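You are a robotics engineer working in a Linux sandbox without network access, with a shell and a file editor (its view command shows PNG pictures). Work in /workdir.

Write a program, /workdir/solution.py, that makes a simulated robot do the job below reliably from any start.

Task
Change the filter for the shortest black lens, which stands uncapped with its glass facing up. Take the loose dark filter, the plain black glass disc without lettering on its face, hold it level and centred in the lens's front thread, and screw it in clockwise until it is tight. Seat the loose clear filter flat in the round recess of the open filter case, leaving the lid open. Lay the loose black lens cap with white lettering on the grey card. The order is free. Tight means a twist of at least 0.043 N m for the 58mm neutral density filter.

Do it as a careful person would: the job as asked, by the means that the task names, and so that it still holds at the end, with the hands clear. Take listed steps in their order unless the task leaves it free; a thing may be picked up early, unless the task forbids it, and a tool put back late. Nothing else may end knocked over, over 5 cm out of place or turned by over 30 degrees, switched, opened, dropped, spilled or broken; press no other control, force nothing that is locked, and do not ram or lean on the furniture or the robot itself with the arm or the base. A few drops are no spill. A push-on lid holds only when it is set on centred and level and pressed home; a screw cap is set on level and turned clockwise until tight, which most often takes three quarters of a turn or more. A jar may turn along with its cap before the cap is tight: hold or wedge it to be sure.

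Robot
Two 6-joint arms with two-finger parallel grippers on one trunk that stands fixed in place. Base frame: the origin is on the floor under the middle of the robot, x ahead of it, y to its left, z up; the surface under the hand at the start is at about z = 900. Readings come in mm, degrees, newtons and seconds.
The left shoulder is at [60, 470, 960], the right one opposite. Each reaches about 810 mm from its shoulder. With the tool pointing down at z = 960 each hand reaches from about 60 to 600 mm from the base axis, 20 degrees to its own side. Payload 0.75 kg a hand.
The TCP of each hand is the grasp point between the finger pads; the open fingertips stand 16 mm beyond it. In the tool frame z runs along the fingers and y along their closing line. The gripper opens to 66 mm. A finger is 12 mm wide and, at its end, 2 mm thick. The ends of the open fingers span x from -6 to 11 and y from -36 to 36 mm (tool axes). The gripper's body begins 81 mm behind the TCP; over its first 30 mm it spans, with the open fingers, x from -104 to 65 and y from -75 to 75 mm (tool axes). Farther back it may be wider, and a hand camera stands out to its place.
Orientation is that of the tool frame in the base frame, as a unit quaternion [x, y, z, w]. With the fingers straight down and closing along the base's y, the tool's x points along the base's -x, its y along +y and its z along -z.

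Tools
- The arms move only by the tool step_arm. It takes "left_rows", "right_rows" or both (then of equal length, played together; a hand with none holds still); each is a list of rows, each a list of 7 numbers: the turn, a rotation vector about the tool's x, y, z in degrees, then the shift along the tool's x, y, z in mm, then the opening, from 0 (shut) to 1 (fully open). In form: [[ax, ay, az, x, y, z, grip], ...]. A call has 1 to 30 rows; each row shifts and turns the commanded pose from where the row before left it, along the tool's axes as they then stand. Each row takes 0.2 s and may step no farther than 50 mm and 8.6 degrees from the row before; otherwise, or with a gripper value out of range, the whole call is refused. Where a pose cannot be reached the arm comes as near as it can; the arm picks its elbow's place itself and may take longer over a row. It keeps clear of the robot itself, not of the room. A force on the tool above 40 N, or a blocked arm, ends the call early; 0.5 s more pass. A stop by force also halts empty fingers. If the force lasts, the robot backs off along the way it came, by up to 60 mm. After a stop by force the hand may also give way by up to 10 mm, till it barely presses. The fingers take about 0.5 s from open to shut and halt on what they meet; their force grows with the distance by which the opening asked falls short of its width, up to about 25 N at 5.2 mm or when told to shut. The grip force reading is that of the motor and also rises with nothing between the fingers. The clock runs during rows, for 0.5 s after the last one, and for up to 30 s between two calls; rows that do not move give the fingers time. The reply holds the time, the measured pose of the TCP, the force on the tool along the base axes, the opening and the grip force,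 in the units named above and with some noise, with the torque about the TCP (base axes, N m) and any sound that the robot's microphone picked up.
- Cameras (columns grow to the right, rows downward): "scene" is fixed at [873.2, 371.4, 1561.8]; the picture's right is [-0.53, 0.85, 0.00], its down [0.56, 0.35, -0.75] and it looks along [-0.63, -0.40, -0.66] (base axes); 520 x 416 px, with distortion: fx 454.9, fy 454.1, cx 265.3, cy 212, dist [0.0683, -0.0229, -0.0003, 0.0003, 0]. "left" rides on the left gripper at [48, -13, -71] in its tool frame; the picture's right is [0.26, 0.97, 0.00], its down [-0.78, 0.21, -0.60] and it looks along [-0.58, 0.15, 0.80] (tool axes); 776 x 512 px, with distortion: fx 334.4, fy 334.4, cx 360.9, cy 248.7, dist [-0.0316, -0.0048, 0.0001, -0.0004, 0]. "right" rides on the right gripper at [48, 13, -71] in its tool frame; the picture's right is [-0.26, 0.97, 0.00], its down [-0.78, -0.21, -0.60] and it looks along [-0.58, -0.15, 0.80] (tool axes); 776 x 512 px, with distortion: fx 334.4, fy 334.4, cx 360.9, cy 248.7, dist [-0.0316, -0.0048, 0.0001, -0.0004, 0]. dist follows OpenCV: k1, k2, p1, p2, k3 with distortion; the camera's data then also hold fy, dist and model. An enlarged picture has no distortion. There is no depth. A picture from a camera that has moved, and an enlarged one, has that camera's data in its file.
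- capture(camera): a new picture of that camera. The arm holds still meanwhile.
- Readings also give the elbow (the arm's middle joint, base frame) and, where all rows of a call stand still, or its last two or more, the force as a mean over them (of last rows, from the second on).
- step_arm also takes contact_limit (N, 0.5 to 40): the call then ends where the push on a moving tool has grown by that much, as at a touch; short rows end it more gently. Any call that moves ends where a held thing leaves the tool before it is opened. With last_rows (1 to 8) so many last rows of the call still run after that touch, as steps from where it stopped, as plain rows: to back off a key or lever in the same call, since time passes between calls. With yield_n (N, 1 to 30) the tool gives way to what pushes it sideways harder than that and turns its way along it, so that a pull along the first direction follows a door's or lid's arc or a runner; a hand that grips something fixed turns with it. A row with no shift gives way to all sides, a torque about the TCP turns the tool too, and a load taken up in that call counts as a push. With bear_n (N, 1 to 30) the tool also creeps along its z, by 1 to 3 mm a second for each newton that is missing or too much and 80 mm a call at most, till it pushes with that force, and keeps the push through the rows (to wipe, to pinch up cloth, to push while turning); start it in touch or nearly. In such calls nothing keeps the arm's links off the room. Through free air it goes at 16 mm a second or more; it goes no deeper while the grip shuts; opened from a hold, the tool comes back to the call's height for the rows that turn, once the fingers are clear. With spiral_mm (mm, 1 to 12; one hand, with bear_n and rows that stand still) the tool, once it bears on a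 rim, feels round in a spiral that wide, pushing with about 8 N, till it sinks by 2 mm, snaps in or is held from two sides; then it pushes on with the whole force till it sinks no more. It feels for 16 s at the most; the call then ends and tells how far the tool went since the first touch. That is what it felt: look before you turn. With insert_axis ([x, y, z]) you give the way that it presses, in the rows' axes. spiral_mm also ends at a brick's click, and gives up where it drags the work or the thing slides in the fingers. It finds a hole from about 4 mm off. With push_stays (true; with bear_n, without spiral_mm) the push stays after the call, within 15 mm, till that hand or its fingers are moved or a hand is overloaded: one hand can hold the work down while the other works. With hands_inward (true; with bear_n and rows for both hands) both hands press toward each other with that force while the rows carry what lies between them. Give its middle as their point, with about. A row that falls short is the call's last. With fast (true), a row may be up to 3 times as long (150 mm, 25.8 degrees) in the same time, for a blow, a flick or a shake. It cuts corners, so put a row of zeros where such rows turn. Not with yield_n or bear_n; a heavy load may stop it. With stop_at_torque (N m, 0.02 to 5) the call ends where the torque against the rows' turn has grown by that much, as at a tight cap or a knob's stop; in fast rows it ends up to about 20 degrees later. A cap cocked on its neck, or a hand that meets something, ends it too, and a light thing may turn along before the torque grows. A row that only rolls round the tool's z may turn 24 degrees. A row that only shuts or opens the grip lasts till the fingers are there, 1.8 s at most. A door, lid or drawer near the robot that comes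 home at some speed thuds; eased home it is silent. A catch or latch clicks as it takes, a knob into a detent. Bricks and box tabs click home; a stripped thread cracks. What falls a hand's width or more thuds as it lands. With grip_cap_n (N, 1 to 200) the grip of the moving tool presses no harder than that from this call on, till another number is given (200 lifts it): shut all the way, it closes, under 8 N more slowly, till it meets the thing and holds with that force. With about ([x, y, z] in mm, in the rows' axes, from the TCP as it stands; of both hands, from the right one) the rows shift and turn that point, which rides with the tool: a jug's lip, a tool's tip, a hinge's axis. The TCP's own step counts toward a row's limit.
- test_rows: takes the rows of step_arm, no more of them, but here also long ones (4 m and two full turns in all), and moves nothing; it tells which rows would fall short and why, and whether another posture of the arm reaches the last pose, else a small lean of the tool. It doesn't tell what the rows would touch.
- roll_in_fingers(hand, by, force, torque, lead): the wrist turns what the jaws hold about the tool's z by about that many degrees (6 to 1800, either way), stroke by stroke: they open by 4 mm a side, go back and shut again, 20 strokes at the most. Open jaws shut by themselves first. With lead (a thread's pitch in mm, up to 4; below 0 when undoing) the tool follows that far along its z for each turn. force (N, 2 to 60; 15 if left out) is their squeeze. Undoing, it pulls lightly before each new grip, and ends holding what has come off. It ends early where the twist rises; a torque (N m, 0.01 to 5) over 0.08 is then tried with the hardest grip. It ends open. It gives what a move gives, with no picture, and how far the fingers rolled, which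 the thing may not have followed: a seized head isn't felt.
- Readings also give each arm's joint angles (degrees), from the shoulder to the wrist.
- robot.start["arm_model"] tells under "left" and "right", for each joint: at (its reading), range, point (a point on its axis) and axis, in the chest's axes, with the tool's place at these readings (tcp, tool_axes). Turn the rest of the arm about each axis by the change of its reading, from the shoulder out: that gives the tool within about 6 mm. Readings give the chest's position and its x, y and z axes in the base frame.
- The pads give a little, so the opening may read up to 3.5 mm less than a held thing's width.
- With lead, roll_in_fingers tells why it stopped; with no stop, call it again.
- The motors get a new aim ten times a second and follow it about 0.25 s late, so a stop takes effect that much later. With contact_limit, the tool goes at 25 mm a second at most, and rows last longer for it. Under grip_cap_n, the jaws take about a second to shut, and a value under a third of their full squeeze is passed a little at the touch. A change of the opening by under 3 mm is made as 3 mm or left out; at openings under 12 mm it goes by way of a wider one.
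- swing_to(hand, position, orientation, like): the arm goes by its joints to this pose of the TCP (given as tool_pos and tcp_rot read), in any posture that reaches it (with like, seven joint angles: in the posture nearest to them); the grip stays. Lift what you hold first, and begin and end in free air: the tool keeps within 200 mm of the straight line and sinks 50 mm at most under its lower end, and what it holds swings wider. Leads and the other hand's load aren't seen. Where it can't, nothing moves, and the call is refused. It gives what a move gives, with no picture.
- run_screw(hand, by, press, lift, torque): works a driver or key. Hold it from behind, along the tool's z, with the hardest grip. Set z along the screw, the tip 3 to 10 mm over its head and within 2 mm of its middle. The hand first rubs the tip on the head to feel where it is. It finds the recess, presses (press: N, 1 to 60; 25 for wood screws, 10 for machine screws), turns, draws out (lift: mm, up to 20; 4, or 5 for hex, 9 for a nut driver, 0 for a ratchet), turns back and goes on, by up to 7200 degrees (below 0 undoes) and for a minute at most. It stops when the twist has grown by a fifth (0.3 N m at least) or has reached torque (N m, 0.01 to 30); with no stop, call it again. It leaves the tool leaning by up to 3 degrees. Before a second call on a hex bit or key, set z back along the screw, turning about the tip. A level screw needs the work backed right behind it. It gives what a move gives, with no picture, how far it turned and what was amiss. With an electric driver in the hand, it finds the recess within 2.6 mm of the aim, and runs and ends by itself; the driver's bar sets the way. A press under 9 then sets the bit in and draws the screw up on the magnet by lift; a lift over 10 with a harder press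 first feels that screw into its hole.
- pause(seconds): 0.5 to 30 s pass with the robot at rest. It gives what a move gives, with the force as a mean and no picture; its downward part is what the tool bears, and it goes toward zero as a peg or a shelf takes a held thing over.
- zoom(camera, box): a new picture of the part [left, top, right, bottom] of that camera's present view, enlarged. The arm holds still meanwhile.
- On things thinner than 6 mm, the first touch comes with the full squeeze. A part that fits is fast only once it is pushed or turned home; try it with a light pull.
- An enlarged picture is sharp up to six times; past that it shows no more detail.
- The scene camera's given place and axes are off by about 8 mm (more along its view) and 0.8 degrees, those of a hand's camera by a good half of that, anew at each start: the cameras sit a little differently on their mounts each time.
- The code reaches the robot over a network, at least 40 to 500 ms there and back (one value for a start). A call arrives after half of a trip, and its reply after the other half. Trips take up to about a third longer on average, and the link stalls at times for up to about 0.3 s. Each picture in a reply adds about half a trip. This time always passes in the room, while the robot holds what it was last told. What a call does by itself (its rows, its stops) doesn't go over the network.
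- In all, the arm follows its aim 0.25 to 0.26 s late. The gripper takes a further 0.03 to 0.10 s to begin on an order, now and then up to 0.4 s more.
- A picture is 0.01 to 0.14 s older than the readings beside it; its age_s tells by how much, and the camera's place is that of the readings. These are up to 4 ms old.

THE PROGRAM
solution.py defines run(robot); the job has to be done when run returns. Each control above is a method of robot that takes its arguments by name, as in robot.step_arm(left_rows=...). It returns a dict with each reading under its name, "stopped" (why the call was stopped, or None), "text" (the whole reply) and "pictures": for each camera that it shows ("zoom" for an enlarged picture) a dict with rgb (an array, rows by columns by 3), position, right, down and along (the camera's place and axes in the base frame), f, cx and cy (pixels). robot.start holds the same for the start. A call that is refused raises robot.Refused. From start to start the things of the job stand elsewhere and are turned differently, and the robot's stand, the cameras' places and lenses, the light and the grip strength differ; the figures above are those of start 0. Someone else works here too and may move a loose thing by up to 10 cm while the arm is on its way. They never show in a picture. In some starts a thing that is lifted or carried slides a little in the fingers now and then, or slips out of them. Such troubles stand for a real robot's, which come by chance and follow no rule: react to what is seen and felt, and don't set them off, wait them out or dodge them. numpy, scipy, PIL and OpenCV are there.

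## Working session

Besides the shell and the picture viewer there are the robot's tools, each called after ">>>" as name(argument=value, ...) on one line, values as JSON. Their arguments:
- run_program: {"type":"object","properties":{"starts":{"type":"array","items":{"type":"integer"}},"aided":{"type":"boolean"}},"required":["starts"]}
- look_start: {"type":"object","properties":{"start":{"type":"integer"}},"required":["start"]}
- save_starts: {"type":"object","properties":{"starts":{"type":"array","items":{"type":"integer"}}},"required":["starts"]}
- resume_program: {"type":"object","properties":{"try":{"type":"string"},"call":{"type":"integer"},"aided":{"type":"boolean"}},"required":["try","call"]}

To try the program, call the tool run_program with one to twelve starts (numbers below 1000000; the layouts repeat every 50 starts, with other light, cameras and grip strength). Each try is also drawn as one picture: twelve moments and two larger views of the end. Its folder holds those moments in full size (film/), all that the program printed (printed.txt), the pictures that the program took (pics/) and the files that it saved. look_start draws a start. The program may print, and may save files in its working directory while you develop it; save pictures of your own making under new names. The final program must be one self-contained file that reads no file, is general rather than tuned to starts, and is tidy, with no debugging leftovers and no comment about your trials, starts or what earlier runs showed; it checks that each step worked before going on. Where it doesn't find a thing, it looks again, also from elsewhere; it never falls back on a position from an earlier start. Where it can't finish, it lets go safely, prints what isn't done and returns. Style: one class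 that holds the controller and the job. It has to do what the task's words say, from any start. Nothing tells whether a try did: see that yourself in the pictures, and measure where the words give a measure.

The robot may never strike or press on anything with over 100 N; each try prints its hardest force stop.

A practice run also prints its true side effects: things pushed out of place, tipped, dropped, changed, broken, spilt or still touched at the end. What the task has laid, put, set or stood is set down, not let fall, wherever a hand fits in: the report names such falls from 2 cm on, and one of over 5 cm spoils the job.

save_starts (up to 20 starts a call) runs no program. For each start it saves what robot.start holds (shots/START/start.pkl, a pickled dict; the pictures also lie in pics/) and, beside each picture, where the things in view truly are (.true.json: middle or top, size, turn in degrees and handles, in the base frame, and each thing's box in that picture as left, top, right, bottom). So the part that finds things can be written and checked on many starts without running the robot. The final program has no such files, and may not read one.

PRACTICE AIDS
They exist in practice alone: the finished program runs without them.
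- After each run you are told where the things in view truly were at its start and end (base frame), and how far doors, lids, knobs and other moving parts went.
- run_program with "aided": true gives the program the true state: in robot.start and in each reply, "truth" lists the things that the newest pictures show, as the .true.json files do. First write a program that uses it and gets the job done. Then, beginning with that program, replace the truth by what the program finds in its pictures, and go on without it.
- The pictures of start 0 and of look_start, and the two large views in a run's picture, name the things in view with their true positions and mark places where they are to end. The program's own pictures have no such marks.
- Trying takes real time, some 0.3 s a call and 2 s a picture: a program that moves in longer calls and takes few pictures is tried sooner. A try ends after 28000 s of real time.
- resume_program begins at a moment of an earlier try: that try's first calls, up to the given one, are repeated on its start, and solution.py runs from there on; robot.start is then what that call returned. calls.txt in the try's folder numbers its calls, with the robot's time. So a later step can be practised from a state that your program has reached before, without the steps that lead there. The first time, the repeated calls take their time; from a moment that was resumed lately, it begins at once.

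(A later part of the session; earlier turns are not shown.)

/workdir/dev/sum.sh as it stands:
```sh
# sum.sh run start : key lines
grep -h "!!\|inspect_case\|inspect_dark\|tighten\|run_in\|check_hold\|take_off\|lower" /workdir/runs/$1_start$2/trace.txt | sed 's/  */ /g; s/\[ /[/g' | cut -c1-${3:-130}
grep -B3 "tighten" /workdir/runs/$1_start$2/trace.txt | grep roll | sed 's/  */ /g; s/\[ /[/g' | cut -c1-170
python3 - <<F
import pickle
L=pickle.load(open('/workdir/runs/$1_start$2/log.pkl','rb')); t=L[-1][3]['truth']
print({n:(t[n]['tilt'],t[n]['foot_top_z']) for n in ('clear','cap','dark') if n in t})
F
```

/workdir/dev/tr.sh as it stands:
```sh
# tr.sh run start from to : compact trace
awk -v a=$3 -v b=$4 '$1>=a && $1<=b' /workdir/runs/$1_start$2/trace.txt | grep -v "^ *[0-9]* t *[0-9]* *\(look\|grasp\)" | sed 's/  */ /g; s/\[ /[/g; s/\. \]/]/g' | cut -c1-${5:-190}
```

```bash
cd /workdir; cat dev/p1.py
```

```text
"""Change a lens filter with two soft arms.

Each arm first calibrates itself against the things on the table, since its readings are some
degrees off. From then on it measures every part close up, beside its own fingertips, just before
it acts on it, and looks again afterwards. Lengths are in mm and angles in degrees.
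"""
from types import SimpleNamespace

import cv2
import numpy as np
from scipy.optimize import least_squares
from scipy.spatial.transform import Rotation

TABLE = 900.0
UP = np.array([0.0, 0.0, 1.0])
JOINTS = [0, 1, 3, 4, 5, 6]                  # the readings list one joint that doesn't move
SIDE = {"left": 1, "right": -1}
ZONE = np.array([[225.0, -520.0], [720.0, 560.0]])      # the part of the table that is searched
MIDDLE = np.stack(np.broadcast_arrays(*np.ogrid[200:561:10, -320:321:10], TABLE), -1)      # where both hands reach
TIP = 15.6                                   # from the TCP to the fingertips
STRETCH = 3.0                                # what is left of an arm's reach, and of a joint's range
# Usual errors of an arm: its joints' zeros, the turn and shift of its base, those of its camera.
ERROR_SIZES = np.array([1.0, 1.0, 1.0, 3.0, 3.0, 3.0, 0.3, 0.3, 0.3, 5.0, 5.0, 5.0, 4.0, 4.0, 4.0, 0.4, 0.4, 0.4])
FLOOR = np.diag([0.15, 0.15, 0.15, 0.3, 0.3]) ** 2      # what no sighting is better than
# By how much the command has to lead each joint as it turns backward and forward, and per mm of the arm's reach.
LAG = np.array([[-0.16, -0.05, -0.85, -0.15, -0.3, -0.3], [0.16, 1.0, 0.15, 0.15, 0.3, 0.3]])
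LAG_PER_MM = np.outer([-0.005, -0.0026], [0, 1, 0, 0, 0, 0])
PRESS = np.array([0, 1.25, 0.45, 0, 0, 0])   # the further lead with which the tool pushes straight down
GAMMA = 1.6                                  # from a pixel's value to its light
STILL = np.array([0.03, 0.04, 0.06, 0.07, 0.07, 0.3])      # a joint this near its goal is left alone

CRUISE = 105.0                               # the fingertips' height over the table between places
HOVER = 18.0                                 # their height over a thing that is being measured
# A held disc's foot: along the tool's x (the dark one is to spin on its axis), and under the fingertips.
GRIPS = {"dark": (0.3, 3.0), "clear": (3.5, 2.9), "cap": (4.5, 3.0)}
SQUEEZE = 22.0                               # N
LEANS = range(0, 41, 4)
LOOKOUTS = [(260, 160, 0), (270, 350, 0), (420, 150, -20), (380, 260, -110), (400, 160, 110)]      # x, y, yaw
# Calibration views: which of two things, yaw from the arm's bearing, lean, distance short of it, height.
VIEWS = [(0, 0, 0, 0, 105), (0, 120, 0, 10, 105), (0, -120, 0, 10, 105), (0, 0, 15, 0, 105), (0, -30, 0, 50, 170),
         (1, -70, 0, 0, 105), (1, 70, 0, 30, 105)]
BULK = {"dark": (31, 7), "clear": (31, 7), "cap": (31, 8), "lens": (41, 64), "case": (52, 7), "card": (78, 2)}
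RECESS = np.array([0.0, 0.0, 3.0])           # from the case's foot to the floor of its recess
PLAY = 0.85                                  # farther off the middle, a filter rests on the recess's edge
MOUTH = np.array([0.0, 0.0, 63.0])           # from the lens's foot to its thread
STROKE = 330.0                               # what the wrist can roll in one go
THREAD = 700.0                               # how far the dark filter runs freely; it sinks 1.5 mm on the way
TIGHT = 0.11                                 # N m: the 0.043 asked for, the wrist's friction and the reading's noise
PUSH = 1.3                                   # holds the lens fast on the table, yet the filter doesn't slide in the pads
EASY_REACH = 520.0                           # farther from its shoulder, an upright hand keeps its height badly


# ---------------------------------------------------------------------------------------- geometry

def unit(v):
    return v / np.linalg.norm(v, axis=-1, keepdims=True)


def turn(vector):
    """Rotation matrix of a rotation vector."""
    return Rotation.from_rotvec(np.asarray(vector, float), degrees=True).as_matrix()


def turned(matrix):
    """Rotation vector of a rotation matrix."""
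    return Rotation.from_matrix(matrix).as_rotvec(degrees=True)


def heading(yaw):
    return np.array([np.cos(np.radians(yaw)), np.sin(np.radians(yaw)), 0.0])


def attitude(yaw, lean=0.0):
    """Tool axes with the fingers down, leaning about their closing line toward the heading yaw."""
    return turn([0, 0, yaw]) @ turn([0, -lean, 0]) @ np.diag([-1.0, 1.0, -1.0])


def on_table(xy, height=0.0):
    return np.array([xy[0], xy[1], TABLE + height])


def placed(spot, frame=np.eye(3)):
    """Where a thing lies and how it is turned; a slant too small to be told from none is left out."""
    slant = np.degrees(np.cross(UP, frame[:, 2]))
    return SimpleNamespace(spot=spot, yaw=np.degrees(np.arctan2(frame[1, 0], frame[0, 0])),
                           slant=turn(slant * (np.linalg.norm(slant) > 3)))


def solid(profile, half=(0.0, 0.0)):
    """A stack of (radius, height) rings, or of rectangles if half their sides are given."""
    profile = np.array(profile, float)
    rings = [profile[:1]] + [np.linspace(a, b, int(abs(b[1] - a[1]) / 2.6) + 2)[1:]
                             for a, b in zip(profile, profile[1:])]
    return SimpleNamespace(rings=np.vstack(rings), half=np.array(half),
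                           radius=profile[:, 0].max() + np.hypot(*half), height=profile[:, 1].max())


# Seen from above, a wall mirrors the table and only the top rim shows; seen aslant, the whole body does.
RIMS = {
    "clear": solid([(30.0, 7.0)]),
    "dark": solid([(30.0, 7.0)]),
    "cap": solid([(30.15, 3.0), (30.15, 7.0), (29.1, 8.0)]),
    "lens": solid([(34.66, 60.6), (33.1, 63.0)]),
    "case": solid([(0.0, 3.0)], half=(33.5, 37.0)),
    "card": solid([(0.0, 2.0)], half=(65.0, 50.0)),
}
BODIES = {
    "dark": solid([(29.0, 0.0), (30.0, 2.0), (30.0, 7.0)]),
    "lens": solid([(33.0, 0.0), (33.4, 14.0), (36.5, 25.0), (36.5, 54.3), (34.7, 60.5), (33.1, 63.0)]),
}
# The edge of a filter's glass: its radius as it appears, its height, and whether the ring is the lighter side.
GLASS = {"dark": (26.3, 5.0, 1), "clear": (26.4, 5.0, -1)}
# The three straight edges that outline the end of the open finger on the tool's +y side.
FINGER_EDGES = np.array([[[0.04, 33.0, 15.60], [6.82, 33.0, 15.54]],
                         [[-2.12, 33.19, 13.61], [-9.20, 35.13, -6.39]],
                         [[8.68, 36.57, 13.53], [11.10, 41.71, 1.53]]])
FINGER = np.array([(x, y, TIP - back) for back in range(0, 96, 6)
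                   for x in (-2 - 0.35 * back, 9 + 0.2 * back) for y in (33, 36 + 0.43 * back)])
HAND = np.vstack([FINGER, FINGER * [1, -1, 1], [(64, y, -58) for y in range(-36, 37, 18)],
                  [(x, y, -81) for x in range(-104, 66, 24) for y in range(-75, 76, 25)]])


# ---------------------------------------------------------------------------------------- pictures

def picture(raw):
    """A picture with its camera's data; wood is bright in "warm" even where it lies in shadow."""
    rgb = cv2.GaussianBlur(raw["rgb"].astype(np.float32), (0, 0), 0.6)
    axes = np.array([raw["right"], raw["down"], raw["along"]]).T
    return SimpleNamespace(
        eye=np.array(raw["position"], float), axes=Rotation.from_matrix(axes).as_matrix(),
        f=np.array([raw["f"], raw.get("fy", raw["f"])]), c=np.array([raw["cx"], raw["cy"]]),
        k=np.array(raw.get("dist", [0.0, 0.0])), size=np.array(rgb.shape[1::-1]),
        grey=rgb @ np.float32([0.5, 0.4, 0.1]), warm=np.maximum(rgb @ np.float32([1.9, 0.0, -1.62]), 0) + 10,
        yellow=(rgb[..., 0] - rgb[..., 2]) / (rgb[..., 0] + rgb[..., 2] + 30))


def pixels(pic, points):
    """Pixels of points given in the camera's frame."""
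    x = np.clip(points[..., :2] / np.maximum(points[..., 2:], 1.0), -1.6, 1.6)
    r2 = (x ** 2).sum(-1, keepdims=True)
    return x * (1 + pic.k[0] * r2 + pic.k[1] * r2 ** 2) * pic.f + pic.c


def rays(pic, uv):
    """Rays through pixels, in the camera's frame."""
    x = bent = (uv - pic.c) / pic.f
    for _ in range(6):
        r2 = (x ** 2).sum(-1, keepdims=True)
        x = bent / (1 + pic.k[0] * r2 + pic.k[1] * r2 ** 2)
    return np.concatenate([x, np.ones_like(x[..., :1])], -1)


def sample(image, uv):
    """Values at a two-dimensional array of pixels; NaN outside the image."""
    uv = uv.astype(np.float32)
    return cv2.remap(image, uv[..., 0], uv[..., 1], cv2.INTER_LINEAR, borderValue=np.nan)


def hide_fingers(pic, eye, axes):
    """Blank the open fingers in the picture of a camera that sits at eye in the tool frame."""
    for side in (1, -1):
        hull = cv2.convexHull(pixels(pic, (FINGER[:48] * [1, side, 1] - eye) @ axes).astype(np.int32))
        for image in (pic.grey, pic.warm, pic.yellow):
            cv2.fillConvexPoly(image, hull, np.nan)


def edge_marks(pic, points, along, outward):
    """Pixel, direction and outward normal of edge points given in the camera's frame."""
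    uv = pixels(pic, points)
    tangent = unit(pixels(pic, points + 0.1 * along) - uv + 1e-9)
    normal = tangent[:, ::-1] * [1, -1]
    flip = np.sign(((pixels(pic, points + 0.1 * outward) - uv) * normal).sum(1))
    return uv, tangent, normal * flip[:, None]


def find_edges(image, marks, reach):
    """The strongest step from dark to light within reach pixels of each mark."""
    uv, tangent, normal = marks
    reach = round(reach)
    steps = np.arange(-reach - 4, reach + 4.1, 0.5)
    line = uv[:, None] + normal[:, None] * steps[:, None]
    values = np.mean([sample(image, line + k * tangent[:, None]) for k in (-1.2, 0, 1.2)], 0)
    log = np.log(values + 25)
    rise = np.nan_to_num(log[:, 8:] - log[:, :-8])[:, 4:-4]
    best = rise.argmax(1) + 8
    light = np.take_along_axis(values, best[:, None] + np.arange(-7, 8), 1) ** GAMMA
    low = np.minimum.accumulate(light[:, ::-1], 1)[:, ::-1]
    share = (low - low[:, :1]) / (low[:, -1:] - low[:, :1] + 1e-6)
    place = steps[best] + 3.75 - 0.5 * share.sum(1)
    return uv + normal * place[:, None], (rise.max(1) > 0.3) & np.isfinite(place)


def miss(shape, centre, axes, directions):
    """By how much rays from the camera pass outside the outline of a shape."""
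    eye, d = -centre @ axes, directions @ axes
    xy = eye[:2] + ((shape.rings[:, 1] - eye[2]) / d[:, 2:])[..., None] * d[:, None, :2]
    over = np.abs(xy) - shape.half
    return (np.hypot(*np.maximum(over, 0).T).T + np.minimum(over.max(-1), 0) - shape.rings[:, 0]).min(1)


def outline(pic, shape, centre, axes, count=96):
    """Marks along the outline of a shape that stands at centre, in the camera's frame."""
    angle = (np.arange(count) + 0.5) * 2 * np.pi / count
    out = np.stack([np.cos(angle), np.sin(angle), 0 * angle], 1)
    base = 0 * out
    if shape.half.any():
        base = out / np.abs(out).max(1, keepdims=True)
        out = np.trunc(base * 1.000001)
        base = base * np.append(shape.half, 0)
    rings = base[:, None] + out[:, None] * shape.rings[:, :1] + UP * shape.rings[:, 1:]
    rings = centre + rings @ axes.T
    outermost = np.abs(miss(shape, centre, axes, rings.reshape(-1, 3))).reshape(count, -1).argmin(1)
    return edge_marks(pic, rings[np.arange(count), outermost], np.cross(UP, out) @ axes.T, out @ axes.T)


def fit_outline(pic, shape, centre, axes, slack, tilt=4.0, rise=100.0):
    """Fit a shape to its outline, from a guess that is good to slack mm, tilt degrees and rise mm of height.

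    Returns its pose in the camera's frame, the share of the outline that was seen, and the
    covariance of the position and the tilt.
    """
    scale = np.linalg.norm(centre + axes[:, 2] * shape.height) / pic.f[0]
    reach, x = max(slack / scale, 3.0), np.zeros(6)
    stiff = 2 / np.array([100, 100, rise, tilt, tilt, 10])
    for reach in np.append(np.geomspace(reach, 3.0, int(np.log(reach / 3) / 0.7 + 1.5)), 3.0):
        marks = outline(pic, shape, centre + axes @ x[:3], axes @ turn(x[3:]))
        (uv, found), (other, also) = [find_edges(image, marks, reach) for image in (pic.warm, pic.grey)]
        uv, found = np.where(found[:, None], uv, other), found | also
        if found.sum() < 20:
            return None
        seen, noise = rays(pic, uv[found]), max(0.25 * reach * scale, 0.12)

        def misses(y):
            return miss(shape, centre + axes @ y[:3], axes @ turn(y[3:]), seen) / noise

        fit = least_squares(lambda y: np.append(soften(misses(y)), stiff * y), x,
                            method="lm", max_nfev=60, xtol=1e-4, ftol=1e-4)
        x = fit.x
    good = np.abs(misses(x)) < 1.6
    rows, centre = fit.jac[:-6][good], centre + axes @ x[:3]
    rows[:, :3] = rows[:, :3] @ axes.T
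    cover = np.linalg.inv(rows.T @ rows * 0.6 + np.diag([0.01, 0.01, 0.01, 0.003, 0.003, 0.01]))[:5, :5]
    cover[:3, :3] += np.outer(centre, centre) * (0.001 + 0.3 * scale / shape.radius) ** 2
    return SimpleNamespace(centre=centre, axes=axes @ turn(x[3:]), share=good.sum() / len(found), cover=cover)


def soften(residuals):
    """Residuals whose squares add up to the Cauchy loss, so that stray ones count little."""
    return np.sign(residuals) * np.sqrt(np.log1p(residuals ** 2))


def find_glass(pic, eye, axes, name, spot, rise):
    """The foot of a filter that lies near a spot and up to rise mm higher or lower, by the edge of its glass, or None.

    If no sharp edge is near, a rough one is sought farther off, where a fallen filter would lie askew.
    """
    radius, height, sign = GLASS[name]
    log, out = np.log(pic.grey + 15), np.array([heading(a) for a in range(0, 360, 5)])
    ray = spot + UP * height - eye

    def search(middle, span, step, depth, width):
        grid = np.mgrid[-span:span + 0.01:step, -span:span + 0.01:step, -depth:depth + 0.01:0.1].reshape(3, -1).T
        feet = middle + grid @ [[1, 0, 0], [0, 1, 0], ray / ray[2]]
        inner, outer = [sample(log, pixels(pic, (feet[:, None] + UP * height + r * out - eye) @ axes))
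                        for r in (radius - width / 2, radius + width / 2)]
        votes = np.clip(np.nan_to_num(2 * sign * (outer - inner)), -0.4, 1).mean(1)
        return feet[votes > votes.max() - 0.01].mean(0), votes.max()

    foot, vote = search(search(spot, 6.0, 0.25, 0.0, 0.9)[0], 0.6, 0.1, rise, 0.9)
    if vote > 0.5:
        return foot
    foot, vote = search(spot, 28.0, 0.7, 0.0, 1.8)
    return foot if vote > 0.6 and np.linalg.norm(foot - spot) > 2 else None


def propose(pic, eye, axes, far):
    """Rough places (shape's name, xy, yaw) of what looks like a thing of the job from this pose."""
    cell = 2.0
    low, high = np.maximum(ZONE[0] - 70, eye[:2] - far), np.minimum(ZONE[1] + 70, eye[:2] + far)
    grid = np.stack(np.meshgrid(*[np.arange(a, b, cell) for a, b in zip(low, high)]), -1)
    uv = pixels(pic, (np.dstack([grid, np.full(grid.shape[:2], TABLE)]) - eye) @ axes)
    log, yellow = np.log(sample(pic.grey, uv) + 25), sample(pic.yellow, uv)
    darkest = cv2.erode(np.nan_to_num(log, nan=9.0), cv2.getStructuringElement(cv2.MORPH_ELLIPSE, (5, 5)))
    log = np.nan_to_num(log)
    spots = grid[::2, ::2]
    usable = (log[::2, ::2] > 0) & ((spots > ZONE[0]) & (spots < ZONE[1])).all(-1)
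    usable &= np.linalg.norm(spots - eye[:2], axis=-1) < far - 60
    if not usable.any():
        return []
    ways = np.array([heading(a)[:2] for a in range(0, 360, 15)])
    proposals = []

    def peaks(score, least):
        score = score * usable
        for _ in range(4):
            i = np.unravel_index(score.argmax(), score.shape)
            if score[i] < least:
                break
            yield i
            score = score * (np.linalg.norm(spots - spots[i], axis=-1) > 40)

    def step(light, dark):
        return np.clip(sample(log, (light - low) / cell) - sample(darkest, (dark - low) / cell), 0, 0.7) / 0.7

    for name, rings in (("dark", [(30, 4)]), ("case", [(31, 4)]), ("lens", [(35, 60)]),
                        ("lens", [(33, 0), (37, 25), (37, 54), (33, 63)])):
        radius, height = np.array(rings, float).T
        grow = (eye[2] - TABLE) / (eye[2] - TABLE - height)
        offset = spots[usable] - eye[:2]
        ring = ((offset @ ways.T)[..., None] * grow + radius * grow).argmax(-1)
        rim = eye[:2] + grow[ring, None] * (offset[:, None] + radius[ring, None] * ways)
        if name == "case":
            votes = np.minimum(step(rim - 7 * ways, rim + 2 * ways), step(rim - 18 * ways, rim + 2 * ways))
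        else:
            votes = step(rim + 6 * ways, rim - 2 * ways)
        score = np.zeros(usable.shape, np.float32)
        score[usable] = np.nan_to_num(votes).mean(1)
        for i in peaks(cv2.blur(score, (3, 3)) * 0.5 + score * 0.5, 0.6):
            around = np.nan_to_num(sample(log, (spots[i] + 42 * ways[None] - low) / cell))[0]
            yaw = np.angle(around @ (ways @ [1, 1j]) ** 4, deg=True) / 4
            proposals += [(name, spots[i], yaw + extra) for extra in ((0, 90) if name == "case" else (0,))]

    wood = np.nan_to_num(yellow) > 0.5 * np.nanpercentile(yellow, 85)
    plain = ~wood & (log > np.percentile(log[wood], 50) - 0.85) if wood.any() else wood
    box = np.stack(np.meshgrid(*[np.arange(-100.0, 101, 2 * cell)] * 2), -1)
    scores = []
    for yaw in range(0, 180, 15):
        out = (np.abs(box @ turn([0, 0, yaw])[:2, :2]) - RIMS["card"].half).max(-1)
        shares = [cv2.filter2D(mask[::2, ::2].astype(np.float32), -1, part / part.sum(), borderType=cv2.BORDER_CONSTANT)
                  for mask, part in ((plain, (out < -3) & (out > -20)), (wood, (out > 3) & (out < 15)))]
        scores.append(shares[0] * shares[1])
    return proposals + [("card", spots[i], 15.0 * np.argmax(scores, 0)[i]) for i in peaks(np.max(scores, 0), 0.4)]


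def face_of(pic, fit):
    """Which of the three discs this is, by its face; None if it is none of them or can't be told."""
    xy = np.stack(np.meshgrid(*[np.arange(-38.0, 38.1, 0.5)] * 2), -1)
    uv = pixels(pic, fit.centre + np.dstack([xy, np.full(xy.shape[:2], 6.0)]) @ fit.axes.T)
    grey, yellow, radius = sample(pic.grey, uv), sample(pic.yellow, uv), np.linalg.norm(xy, axis=-1)
    inside, around = radius < 20, (radius > 35) & np.isfinite(grey)
    if np.isnan(grey[inside]).any() or not around.any():
        return None
    ground = np.percentile(grey[around], 70)
    bright = np.mean(grey[inside] > 0.55 * ground)
    if bright > 0.35:
        return "clear" if bright > 0.75 and np.median(yellow[inside]) > 0.6 * np.median(yellow[around]) else None
    grey = cv2.GaussianBlur(np.nan_to_num(grey), (0, 0), 1.2)
    strokes = cv2.morphologyEx(grey, cv2.MORPH_TOPHAT, np.ones((19, 19))) / ground
    strokes = cv2.blur(strokes, (7, 7))
    run = np.arange(-15.0, 15.1)[:, None]
    lines = np.array([run * heading(a)[:2] + side * heading(a + 90)[:2] for a in range(0, 180, 6) for side in range(-4, 5, 2)])
    lettering = np.percentile(sample(strokes, 2 * lines + 76), 20, axis=1).max()
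    return "cap" if lettering > 0.06 else "dark" if lettering < 0.04 else None


def detect(pic, eye, axes, far, doubt):
    """The things of the job in a picture taken from a pose that is known to doubt degrees."""
    found = {}
    for kind, xy, yaw in propose(pic, eye, axes, far):
        centre = (on_table(xy) - eye) @ axes
        distance = np.linalg.norm(centre)
        steep = eye[2] - TABLE > 0.75 * distance
        for shape in [BODIES.get(kind, RIMS[kind])] + [RIMS[kind]] * bool(steep and kind in BODIES):
            fit = fit_outline(pic, shape, centre, axes.T @ turn([0, 0, yaw]), 14 if kind == "card" else 8, doubt + 1)
            if fit is None or fit.share < (0.6 if kind == "card" else 0.68):
                continue
            if abs((eye + axes @ fit.centre)[2] - TABLE) > 6 + distance * (0.03 + 0.02 * doubt):
                continue
            name = face_of(pic, fit) if kind == "dark" else kind
            if name and (name not in found or fit.share > found[name].share):
                found[name] = fit
    return found


def find_fallen(pic, eye, axes, name, spot, others):
    """A disc near a spot that lies on or against other things, so that less of its rim shows, or None."""
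    fits = [fit_outline(pic, RIMS[name], (on_table(xy, 4) - eye) @ axes, axes.T, 3, 8)
            for kind, xy, _ in propose(pic, eye, axes, 280) if kind == "dark" and np.linalg.norm(xy - spot[:2]) < 90]
    fits = [fit for fit in fits if fit and fit.share > 0.55 and abs((eye + axes @ fit.centre)[2] - TABLE - 4) < 6.5
            and all(np.linalg.norm((axes @ (fit.centre - other.centre))[:2]) > 5 for other in others.values())
            and face_of(pic, fit) in (name, None)]
    return max(fits, key=lambda fit: fit.share, default=None)


def fit_fingers(pic, eye, axes, slack):
    """Edges of the open fingertips, as pairs (edge's ends in the tool frame, rays), or None.

    The camera is guessed to sit at eye with these axes in the tool frame, to within slack mm.
    """
    edges = np.vstack([FINGER_EDGES, FINGER_EDGES * [1, -1, 1]])
    ends = np.repeat(edges, 12, 0)
    along = ends[:, 1] - ends[:, 0]
    points = ends[:, 0] + along * np.tile(np.linspace(0, 1, 12), 6)[:, None]
    outward = points - np.array([1.0, 0.0, 8.0]) - [0, 34, 0] * np.sign(points)

    def marks(x):
        at, to = eye + x[:3], turn(x[3:]) @ axes
        return edge_marks(pic, (points - at) @ to, unit(along) @ to, unit(outward) @ to)

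    def misses(x):
        planes = unit(np.cross(ends[found, 0] - eye - x[:3], along[found]))
        return (seen @ (turn(x[3:]) @ axes).T * planes).sum(1) * pic.f[0]

    x = np.zeros(6)
    uv, tangent, normal = marks(x)
    span = np.arange(-1, 1.001, 0.02) * slack * pic.f[0] / 100
    shifts = np.stack(np.meshgrid(span, span), -1).reshape(-1, 1, 2)
    log = np.log(pic.grey + 25)
    votes = np.clip(np.nan_to_num(sample(log, uv + shifts + 5 * normal) - sample(log, uv + shifts - 5 * normal)), -0.7, 0.7)
    uv = uv + np.repeat([shifts[half.mean(1).argmax(), 0] for half in np.hsplit(votes, 2)], 36, 0)
    for reach in (12, 6, 3):
        uv, found = find_edges(pic.grey, (uv, tangent, normal), reach)
        if found.sum() < 66:
            return None
        seen = unit(rays(pic, uv[found]))
        x = least_squares(lambda y: np.append(soften(misses(y) * 4 / reach), y[3:]), x, method="lm").x
        uv, tangent, normal = marks(x)
    good = np.abs(misses(x)) < 1.2
    return (ends[found][good], seen[good]) if good.sum() >= 62 else None
```

```bash
cd /workdir; cat dev/spy.py; sh dev/sum.sh 035 23
```

```text
# ---- dev only
import pickle, functools, time as _time
np.set_printoptions(suppress=True,linewidth=200,precision=2)
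NM={'dark':'58mm neutral density filter','clear':'58mm UV filter','cap':'standard prime front cap','case':'58mm UV filter case','lens':'standard prime lens','card':'plastic grey card'}
class Spy:
    def __init__(s,r): s.r=r; s.start=r.start; s.Refused=r.Refused; s.log=[('start',None,r.start,None)]; s.job=None; s.stack=[]; s.truth={}; s.lines=[]; s.see(r.start)
    def see(s,o):
        for t in o.get('truth',[]):
            for n in NM:
                if t['name']==NM[n] and 'centre' in t: s.truth[n]=t
    def __getattr__(s,n):
        def f(**k):
            out=getattr(s.r,n)(**k); s.see(out); j=s.job
            s.log.append((n,k,out,dict(tag=list(s.stack),errors={a.name:a.errors.copy() for a in j.arms},q={a.name:a.q.copy() for a in j.arms},trim={a.name:a.trim.copy() for a in j.arms},aim={a.name:a.aim for a in j.arms},truth=dict(s.truth)) if j else None)); return out
        return f
    def say(s,*a): s.lines.append('%3d t%4.0f '%(len(s.log)-1,s.job.readings['time_s'])+' '.join(str(x) for x in a))
    def save(s): pickle.dump(s.log,open('log.pkl','wb')); open('trace.txt','w').write('\n'.join(s.lines)+'\n')
def _short(x):
    if isinstance(x,SimpleNamespace): return getattr(x,'name',None) or ([k for k in RIMS if RIMS[k] is x]+['shape'])[0] if not hasattr(x,'share') else 'fit %s up %s sh %.2f'%(x.spot,np.degrees(x.up[:2]),x.share)
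    if isinstance(x,np.ndarray): return str(x.round(1)) if x.ndim==1 else str(x.round(2).tolist()) if x.shape==(2,3) else ''
    if isinstance(x,dict): return ','.join(x)
    if isinstance(x,(tuple,list)): return ' '.join(_short(y) for y in x)
    return '' if x is None else '%.4g'%x if isinstance(x,float) else str(x)[:60]
def _state(j,a):
    t,A=tips(a); r=j.readings
    return 'tip %s tilt %s q5 %.0f gap %s Fz %s tw %.3f'%(t.round(1),np.degrees(A[:2,2]).round(1),a.q[5],r[a.name+'_finger_gap'],r[a.name+'_wrist_force'][2],j.twist(a))
def _tr(spy,*names):
    return ' '.join('%s%s/%d/%d/%s'%(n,[int(v) for v in t['centre'][:2]],t['yaw'],t['tilt'],int(t['foot_top_z'][0])) for n in names for t in [spy.truth.get(n)] if t)
def _wrap(name):
    f=getattr(FilterChange,name)
    @functools.wraps(f)
    def g(j,*a,**k):
        spy=j.robot; spy.stack.append(name); n0=len(spy.log); out='!'
        try:
            out=f(j,*a,**k); return out
        except Exception as e:
            out='!! %s'%e; raise
        finally:
            spy.stack.pop(); arm=a[0] if a and hasattr(a[0],'spin') else None; extra=''
            if name in ('shut','release','touch_down','roll','carry','grasp') : extra=_state(j,arm)
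            if name in ('roll','release'): extra+=' '+_tr(spy,'lens','dark') if 'screw_in_dark' in spy.stack else ''
            if name=='check_hold' and arm.held: extra='foot %s'%arm.held.foot
            if name=='survey': extra=str(arm.errors.round(1))
            if name=='measure' : extra=_tr(spy,*[n for n in NM if n in spy.truth and np.linalg.norm(np.subtract(spy.truth[n]['centre'],a[2])[:2])<40])
            if name in ("run_in","tighten"): extra=str(j.screwed)
            spy.say(' '*len(spy.stack)+name,*[_short(x) for x in a[:3]],'[%d]'%(len(spy.log)-n0),'->',out[:150] if isinstance(out,str) else _short(out),extra)
    setattr(FilterChange,name,g)
for _n in 'fetch shut release roll carry grasp check_hold survey measure look locate pick set_down bare_spot lay_cap seat_clear set_on_lens inspect_dark inspect_case set_in_case run_in tighten take_off_lens lower screw_in_dark'.split(): _wrap(_n)
def run(robot):
    spy=Spy(robot); j=FilterChange(spy); spy.job=j
    try: j.run()
    finally: spy.save()
101 t 169 check_hold right [1] -> foot [4.07 -0.07 3.57]
130 t 222 check_hold left [1] -> foot [6.58 0.05 1.84]
168 t 279 check_hold left [1] -> foot [3.68 0.04 2.24]
207 t 319 carry left [370.9 301.2 905. ] [30] -> !! the hand doesn't come to its place tip [380.8 299.9 910.9] tilt [0.4 -0.1] q5 
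207 t 319 set_in_case left [370.8 300. 900. ] [35] -> !! the hand doesn't come to its place 
207 t 319 seat_clear [59] -> !! the hand doesn't come to its place 
238 t 365 check_hold left [1] -> foot [3.97 0. 2.95]
259 t 399 inspect_case left [372.6 300.5 900. ] [8] -> [1. -0.9 0. ] [0.9 -0.9 0. ] 
292 t 442 inspect_case left [372.6 300.5 900. ] [8] -> [0.1 0.3 0. ] [0.1 0.5 -0. ] 
319 t 493 check_hold right [1] -> foot [-0.27 -0.03 3.4 ]
327 t 509 check_hold right shape [0] -> !! the dark has slid to the ends of the fingers foot [-1.09 -0.27 5.04]
327 t 509 set_on_lens right [4] -> !! the dark has slid to the ends of the fingers 
327 t 509 screw_in_dark [35] -> !! the dark has slid to the ends of the fingers 
364 t 573 check_hold right [1] -> foot [0.31 0.03 2.92]
372 t 589 check_hold right shape [0] -> !! the dark has slid to the ends of the fingers foot [-0.19 -0.17 5.3 ]
372 t 589 set_on_lens right [4] -> !! the dark has slid to the ends of the fingers 
372 t 589 screw_in_dark [34] -> !! the dark has slid to the ends of the fingers 
407 t 651 check_hold right [1] -> foot [0.67 0.01 3.45]
415 t 667 measure right dark [375.2 -67.7 981.3] [0] -> !! a thing isn't where it was expected dark[377, -72]/34/0/978 lens[380, -
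415 t 667 check_hold right shape [0] -> !! a thing isn't where it was expected foot [0.67 0.01 3.45]
415 t 667 set_on_lens right [4] -> !! a thing isn't where it was expected 
415 t 667 screw_in_dark [32] -> !! a thing isn't where it was expected 
418 t 674 set_down right [447.8 -165.5 900.1] [3] -> !! the dark has slipped out 
447 t 723 check_hold right [1] -> foot [0.19 -0.01 2.18]
455 t 740 check_hold right shape [0] -> foot [-0.04 -0.04 2.35]
463 t 759 run_in right [4] -> 278.66480100670924
469 t 774 inspect_dark right [1] -> [-0.3 -0.1 -0.9] 
476 t 796 run_in right [4] -> 608.108182635518
483 t 814 inspect_dark right [1] -> [0. 0. -1.4] 
490 t 826 run_in right [4] -> 699.5482721481674
495 t 834 inspect_dark right [1] -> [-0.1 -0.1 -1.7] 
511 t 855 tighten right [13] -> True 788.5926077811821
516 t 863 inspect_dark right [1] -> [-0.2 -0.1 -2. ] 
508 t 852 roll right 10 4 [1] -> 9.53 tip [372.4 -69.2 965.1] tilt [-0.2 -0.3] q5 -85 gap 58.7 Fz 4.1 tw 0.160 lens[377, -72]/-106/0/908 dark[377, -72]/1/0/961
509 t 853 roll right 10 4 [1] -> 9.966 tip [372.6 -68.7 965.1] tilt [-0.1 -0.2] q5 -75 gap 58.7 Fz 6.2 tw 0.140 lens[378, -71]/-116/0/908 dark[378, -71]/-8/0/961
{'clear': (0, [903.0, 910.0]), 'cap': (0, [902.0, 910.0]), 'dark': (0, [962.0, 969.0])}
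```

```bash
cd /workdir; cat runs/035_start23/printed.txt; sh dev/tr.sh 035 23 90 260 200
```

```text
Trying to seat the clear filter in the case: the hand doesn't come to its place
Trying to screw in the dark filter: the dark has slid to the ends of the fingers
Trying to screw in the dark filter: the dark has slid to the ends of the fingers
Trying to screw in the dark filter: a thing isn't where it was expected
 93 t 159 measure right cap [305.4 -166.5 900] [1] -> fit [305.42 -166.37 899.24] up [-0.48 0.04] sh 0.83 cap[310, -169]/36/0/900
 98 t 167 shut right [1] -> tip [308.2 -162.7 902.8] tilt [0. -0.] q5 -1 gap 59.3 Fz 0.4 tw -0.005
101 t 169 measure right cap [305.8 -165.5 926.1] [1] -> fit [306.03 -165.01 926.09] up [-1.29 -1.17] sh 0.66 cap[311, -168]/36/0/927
101 t 169 check_hold right [1] -> foot [4.07 -0.07 3.57]
101 t 169 pick right cap 0 [18] -> 
107 t 182 carry right [290. 0. 912.] [2] -> tip [293.6 -2.9 914.9] tilt [0. 0.] q5 89 gap 59.1 Fz -0.7 tw 0.016
109 t 184 carry right [290. 0. 902.] [2] -> tip [293.4 -2.6 905.7] tilt [0. 0.] q5 89 gap 59.1 Fz 1.9 tw -0.004
110 t 186 release right [1] -> tip [293.4 -2.6 905.7] tilt [0. 0.] q5 89 gap 65.9 Fz 0.0 tw -0.023
112 t 190 set_down right [290. 0. 900.] [11] -> 
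118 t 206 locate left cap [6] -> [300.3 -3.5 900] 
123 t 213 measure left cap [300.3 -3.5 900] [1] -> fit [300.06 -2.18 899.43] up [-1.73 0.19] sh 0.70 cap[296, -4]/-38/0/900
127 t 219 shut left [1] -> tip [302. -5.8 904.4] tilt [7.4 -13.9] q5 2 gap 59.1 Fz 0.0 tw 0.030
130 t 222 measure left cap [300. -3.5 925.6] [1] -> fit [299.27 -1.89 927.01] up [-0.24 0.23] sh 0.61 cap[295, -4]/-38/0/926
130 t 222 check_hold left [1] -> foot [6.58 0.05 1.84]
130 t 222 pick left cap 16 [18] -> 
130 t 222 fetch cap left 16 left 20 left 24 [47] -> left 16 
137 t 235 carry left [535.9 90.5 914] [3] -> tip [540.5 88.2 916] tilt [12.2 -9.8] q5 2 gap 59.1 Fz 3.4 tw -0.016
139 t 238 carry left [535.9 90.5 904] [2] -> tip [541.9 87.2 908.7] tilt [12.6 -9.9] q5 2 gap 59.1 Fz 4.2 tw 0.002
140 t 240 release left [1] -> tip [542.1 86.9 908.7] tilt [12.7 -10.1] q5 2 gap 65.9 Fz 0.7 tw -0.026
142 t 244 set_down left [535.9 90.5 902] [12] -> 
145 t 248 locate left card [3] -> [537.1 90. 900] 
148 t 251 locate left cap [3] -> [539. 89.7 900] 
148 t 251 lay_cap [70] -> 
151 t 257 locate left case [3] -> [370.8 300. 900] 
154 t 261 locate left clear [3] -> [388.4 130.1 900] 
159 t 268 measure left clear [388.4 130.1 900] [1] -> fit [388.02 131.1 900.24] up [0.09 0.06] sh 0.99 clear[384, 129]/-17/0/900
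165 t 276 shut left [1] -> tip [388.8 127.9 903.1] tilt [0. -0.] q5 -28 gap 59.1 Fz -1.2 tw -0.011
168 t 279 measure left clear [388.8 131.2 927.1] [1] -> fit [388.73 131.63 927.72] up [-0.02 -0.22] sh 0.97 clear[385, 129]/-17/0/927
168 t 279 check_hold left [1] -> foot [3.68 0.04 2.24]
168 t 279 pick left clear 0 [17] -> 
168 t 279 fetch clear left 0 left 4 left 8 [17] -> left 0 
174 t 291 carry left [370.8 300. 913] [2] -> tip [374.5 300.5 915.3] tilt [-0. 0.1] q5 16 gap 56.8 Fz 1.2 tw 0.040
175 t 291 measure left case [370.8 300. 900] [1] -> fit [370.93 301.18 900.63] up [-0.13 -0.11] sh 0.54 clear[369, 299]/55/1/909 case[368, 299]/121/0/900
177 t 294 carry left [370.9 301.2 908.6] [2] -> tip [380.8 300.3 911.7] tilt [0. -0.1] q5 16 gap 56.6 Fz 0.8 tw 0.041
207 t 319 carry left [370.9 301.2 905] [30] -> !! the hand doesn't come to its place tip [380.8 299.9 910.9] tilt [0.4 -0.1] q5 16 gap 56.4 Fz 16.1 tw -0.060
207 t 319 set_in_case left [370.8 300. 900] [35] -> !! the hand doesn't come to its place 
207 t 319 seat_clear [59] -> !! the hand doesn't come to its place 
213 t 331 carry left [388. 131.1 912.2] [2] -> tip [391.6 122.5 916.4] tilt [0.2 -0] q5 -28 gap 56.4 Fz -1.1 tw 0.019
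215 t 334 carry left [388. 131.1 902.2] [2] -> tip [390.5 123.6 905.5] tilt [0.1 0.1] q5 -27 gap 56.4 Fz -3.5 tw 0.009
216 t 336 release left [1] -> tip [390.8 123.6 905.3] tilt [0.2 0.1] q5 -27 gap 65.9 Fz 2.9 tw -0.041
218 t 340 set_down left [388. 131.1 900.2] [11] -> 
221 t 344 locate left case [3] -> [372.6 300.5 900] 
224 t 348 locate left clear [3] -> [390.4 126. 900] 
229 t 355 measure left clear [390.4 126. 900] [1] -> fit [390.28 126.8 900.09] up [-0.06 0.07] sh 1.00 clear[386, 125]/-5/0/900
235 t 363 shut left [1] -> tip [392.1 124.1 903.6] tilt [0.1 0.1] q5 -13 gap 59.3 Fz -0.7 tw -0.031
238 t 365 measure left clear [391. 126.8 927.4] [1] -> fit [390.93 127.65 927.97] up [-0.21 0.21] sh 0.99 clear[387, 125]/-5/0/927
238 t 365 check_hold left [1] -> foot [3.97 0. 2.95]
238 t 365 pick left clear 0 [17] -> 
238 t 365 fetch clear left 0 left 4 left 8 [17] -> left 0 
245 t 378 carry left [372.6 300.5 913] [3] -> tip [377.1 300. 915.1] tilt [-0.1 0.1] q5 17 gap 59.3 Fz -2.1 tw -0.031
246 t 378 measure left case [372.6 300.5 900] [1] -> fit [371.82 301.11 900.59] up [-0.14 -0.08] sh 0.51 clear[371, 299]/43/0/911 case[369, 299]/121/0/900
248 t 380 carry left [371.8 301.1 908.6] [2] -> tip [375.7 300.3 913.7] tilt [0.1 -0.1] q5 17 gap 59.3 Fz -4.5 tw -0.001
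250 t 383 carry left [371.8 301.1 905] [2] -> tip [376.1 300.1 908.7] tilt [-0. -0.] q5 17 gap 59.3 Fz 0.3 tw 0.010
251 t 385 release left [1] -> tip [376.3 300.3 908.7] tilt [0.1 0.1] q5 17 gap 65.9 Fz 0.6 tw 0.010
251 t 385 set_in_case left [372.6 300.5 900] [9] -> 
256 t 392 measure left case [372.6 300.5 900] [1] -> fit [372.61 301.13 899.61] up [-0.18 -0.05] sh 0.89 clear[370, 298]/43/1/903 case[369, 299]/121/0/900
259 t 399 measure left case [372.6 300.5 900] [1] -> fit [372.87 300.36 899.27] up [-0.03 0.07] sh 0.86 clear[370, 298]/43/1/903 case[369, 299]/121/0/900
259 t 399 inspect_case left [372.6 300.5 900] [8] -> [1. -0.9 0] [0.9 -0.9 0] 
```

```bash
cd /workdir; cat dev/rp.py; cat dev/pk.py
```

```text
import pickle,sys,numpy as np
exec(open('/workdir/dev/p1.py').read()+open('/workdir/dev/p2.py').read()+open('/workdir/dev/p3.py').read())
np.set_printoptions(suppress=True,linewidth=220,precision=2)
NM={'dark':'58mm neutral density filter','clear':'58mm UV filter','cap':'standard prime front cap','case':'58mm UV filter case','lens':'standard prime lens','card':'plastic grey card'}
def load(d): return pickle.load(open(d+'/log.pkl','rb'))
def state(L,i):
    """a job whose arms are as they were at call i (after it)"""
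    class R: start=L[0][2]
    j=FilterChange(R)
    x=L[min(i+1,len(L)-1)][3]
    for a in j.arms:
        a.errors=L[i][3]['errors'][a.name]; a.q=x['q'][a.name]; a.calibrated=bool(np.any(a.errors))
    return j
def pic_of(L,i):
    o=L[i][2]['pictures']; return picture(list(o.values())[0]),list(o.values())[0]['rgb']
import pickle,sys,cv2,numpy as np
# pk.py cols scale run:start:call ...
cols,sc=int(sys.argv[1]),float(sys.argv[2]); T=[]; C={}
for a in sys.argv[3:]:
    r,s,i=a.split(':'); d='/workdir/runs/%s_start%s/log.pkl'%(r,s)
    L=C.setdefault(d,None) or pickle.load(open(d,'rb')); C[d]=L
    i=int(i)
    while not L[i][2].get("pictures"): i-=1
    im=list(L[int(i)][2]['pictures'].values())[0]['rgb'][...,::-1]
    im=(255*(im/255.)**0.7).astype(np.uint8); im=cv2.resize(im,(int(776*sc),int(512*sc)),interpolation=cv2.INTER_AREA); cv2.putText(im,a,(4,14),0,.5,(0,0,255),1); T.append(im)
T+=[0*T[0]]*(-len(T)%cols); cv2.imwrite('/workdir/v/m.png',np.vstack([np.hstack(T[i:i+cols]) for i in range(0,len(T),cols)]))
```

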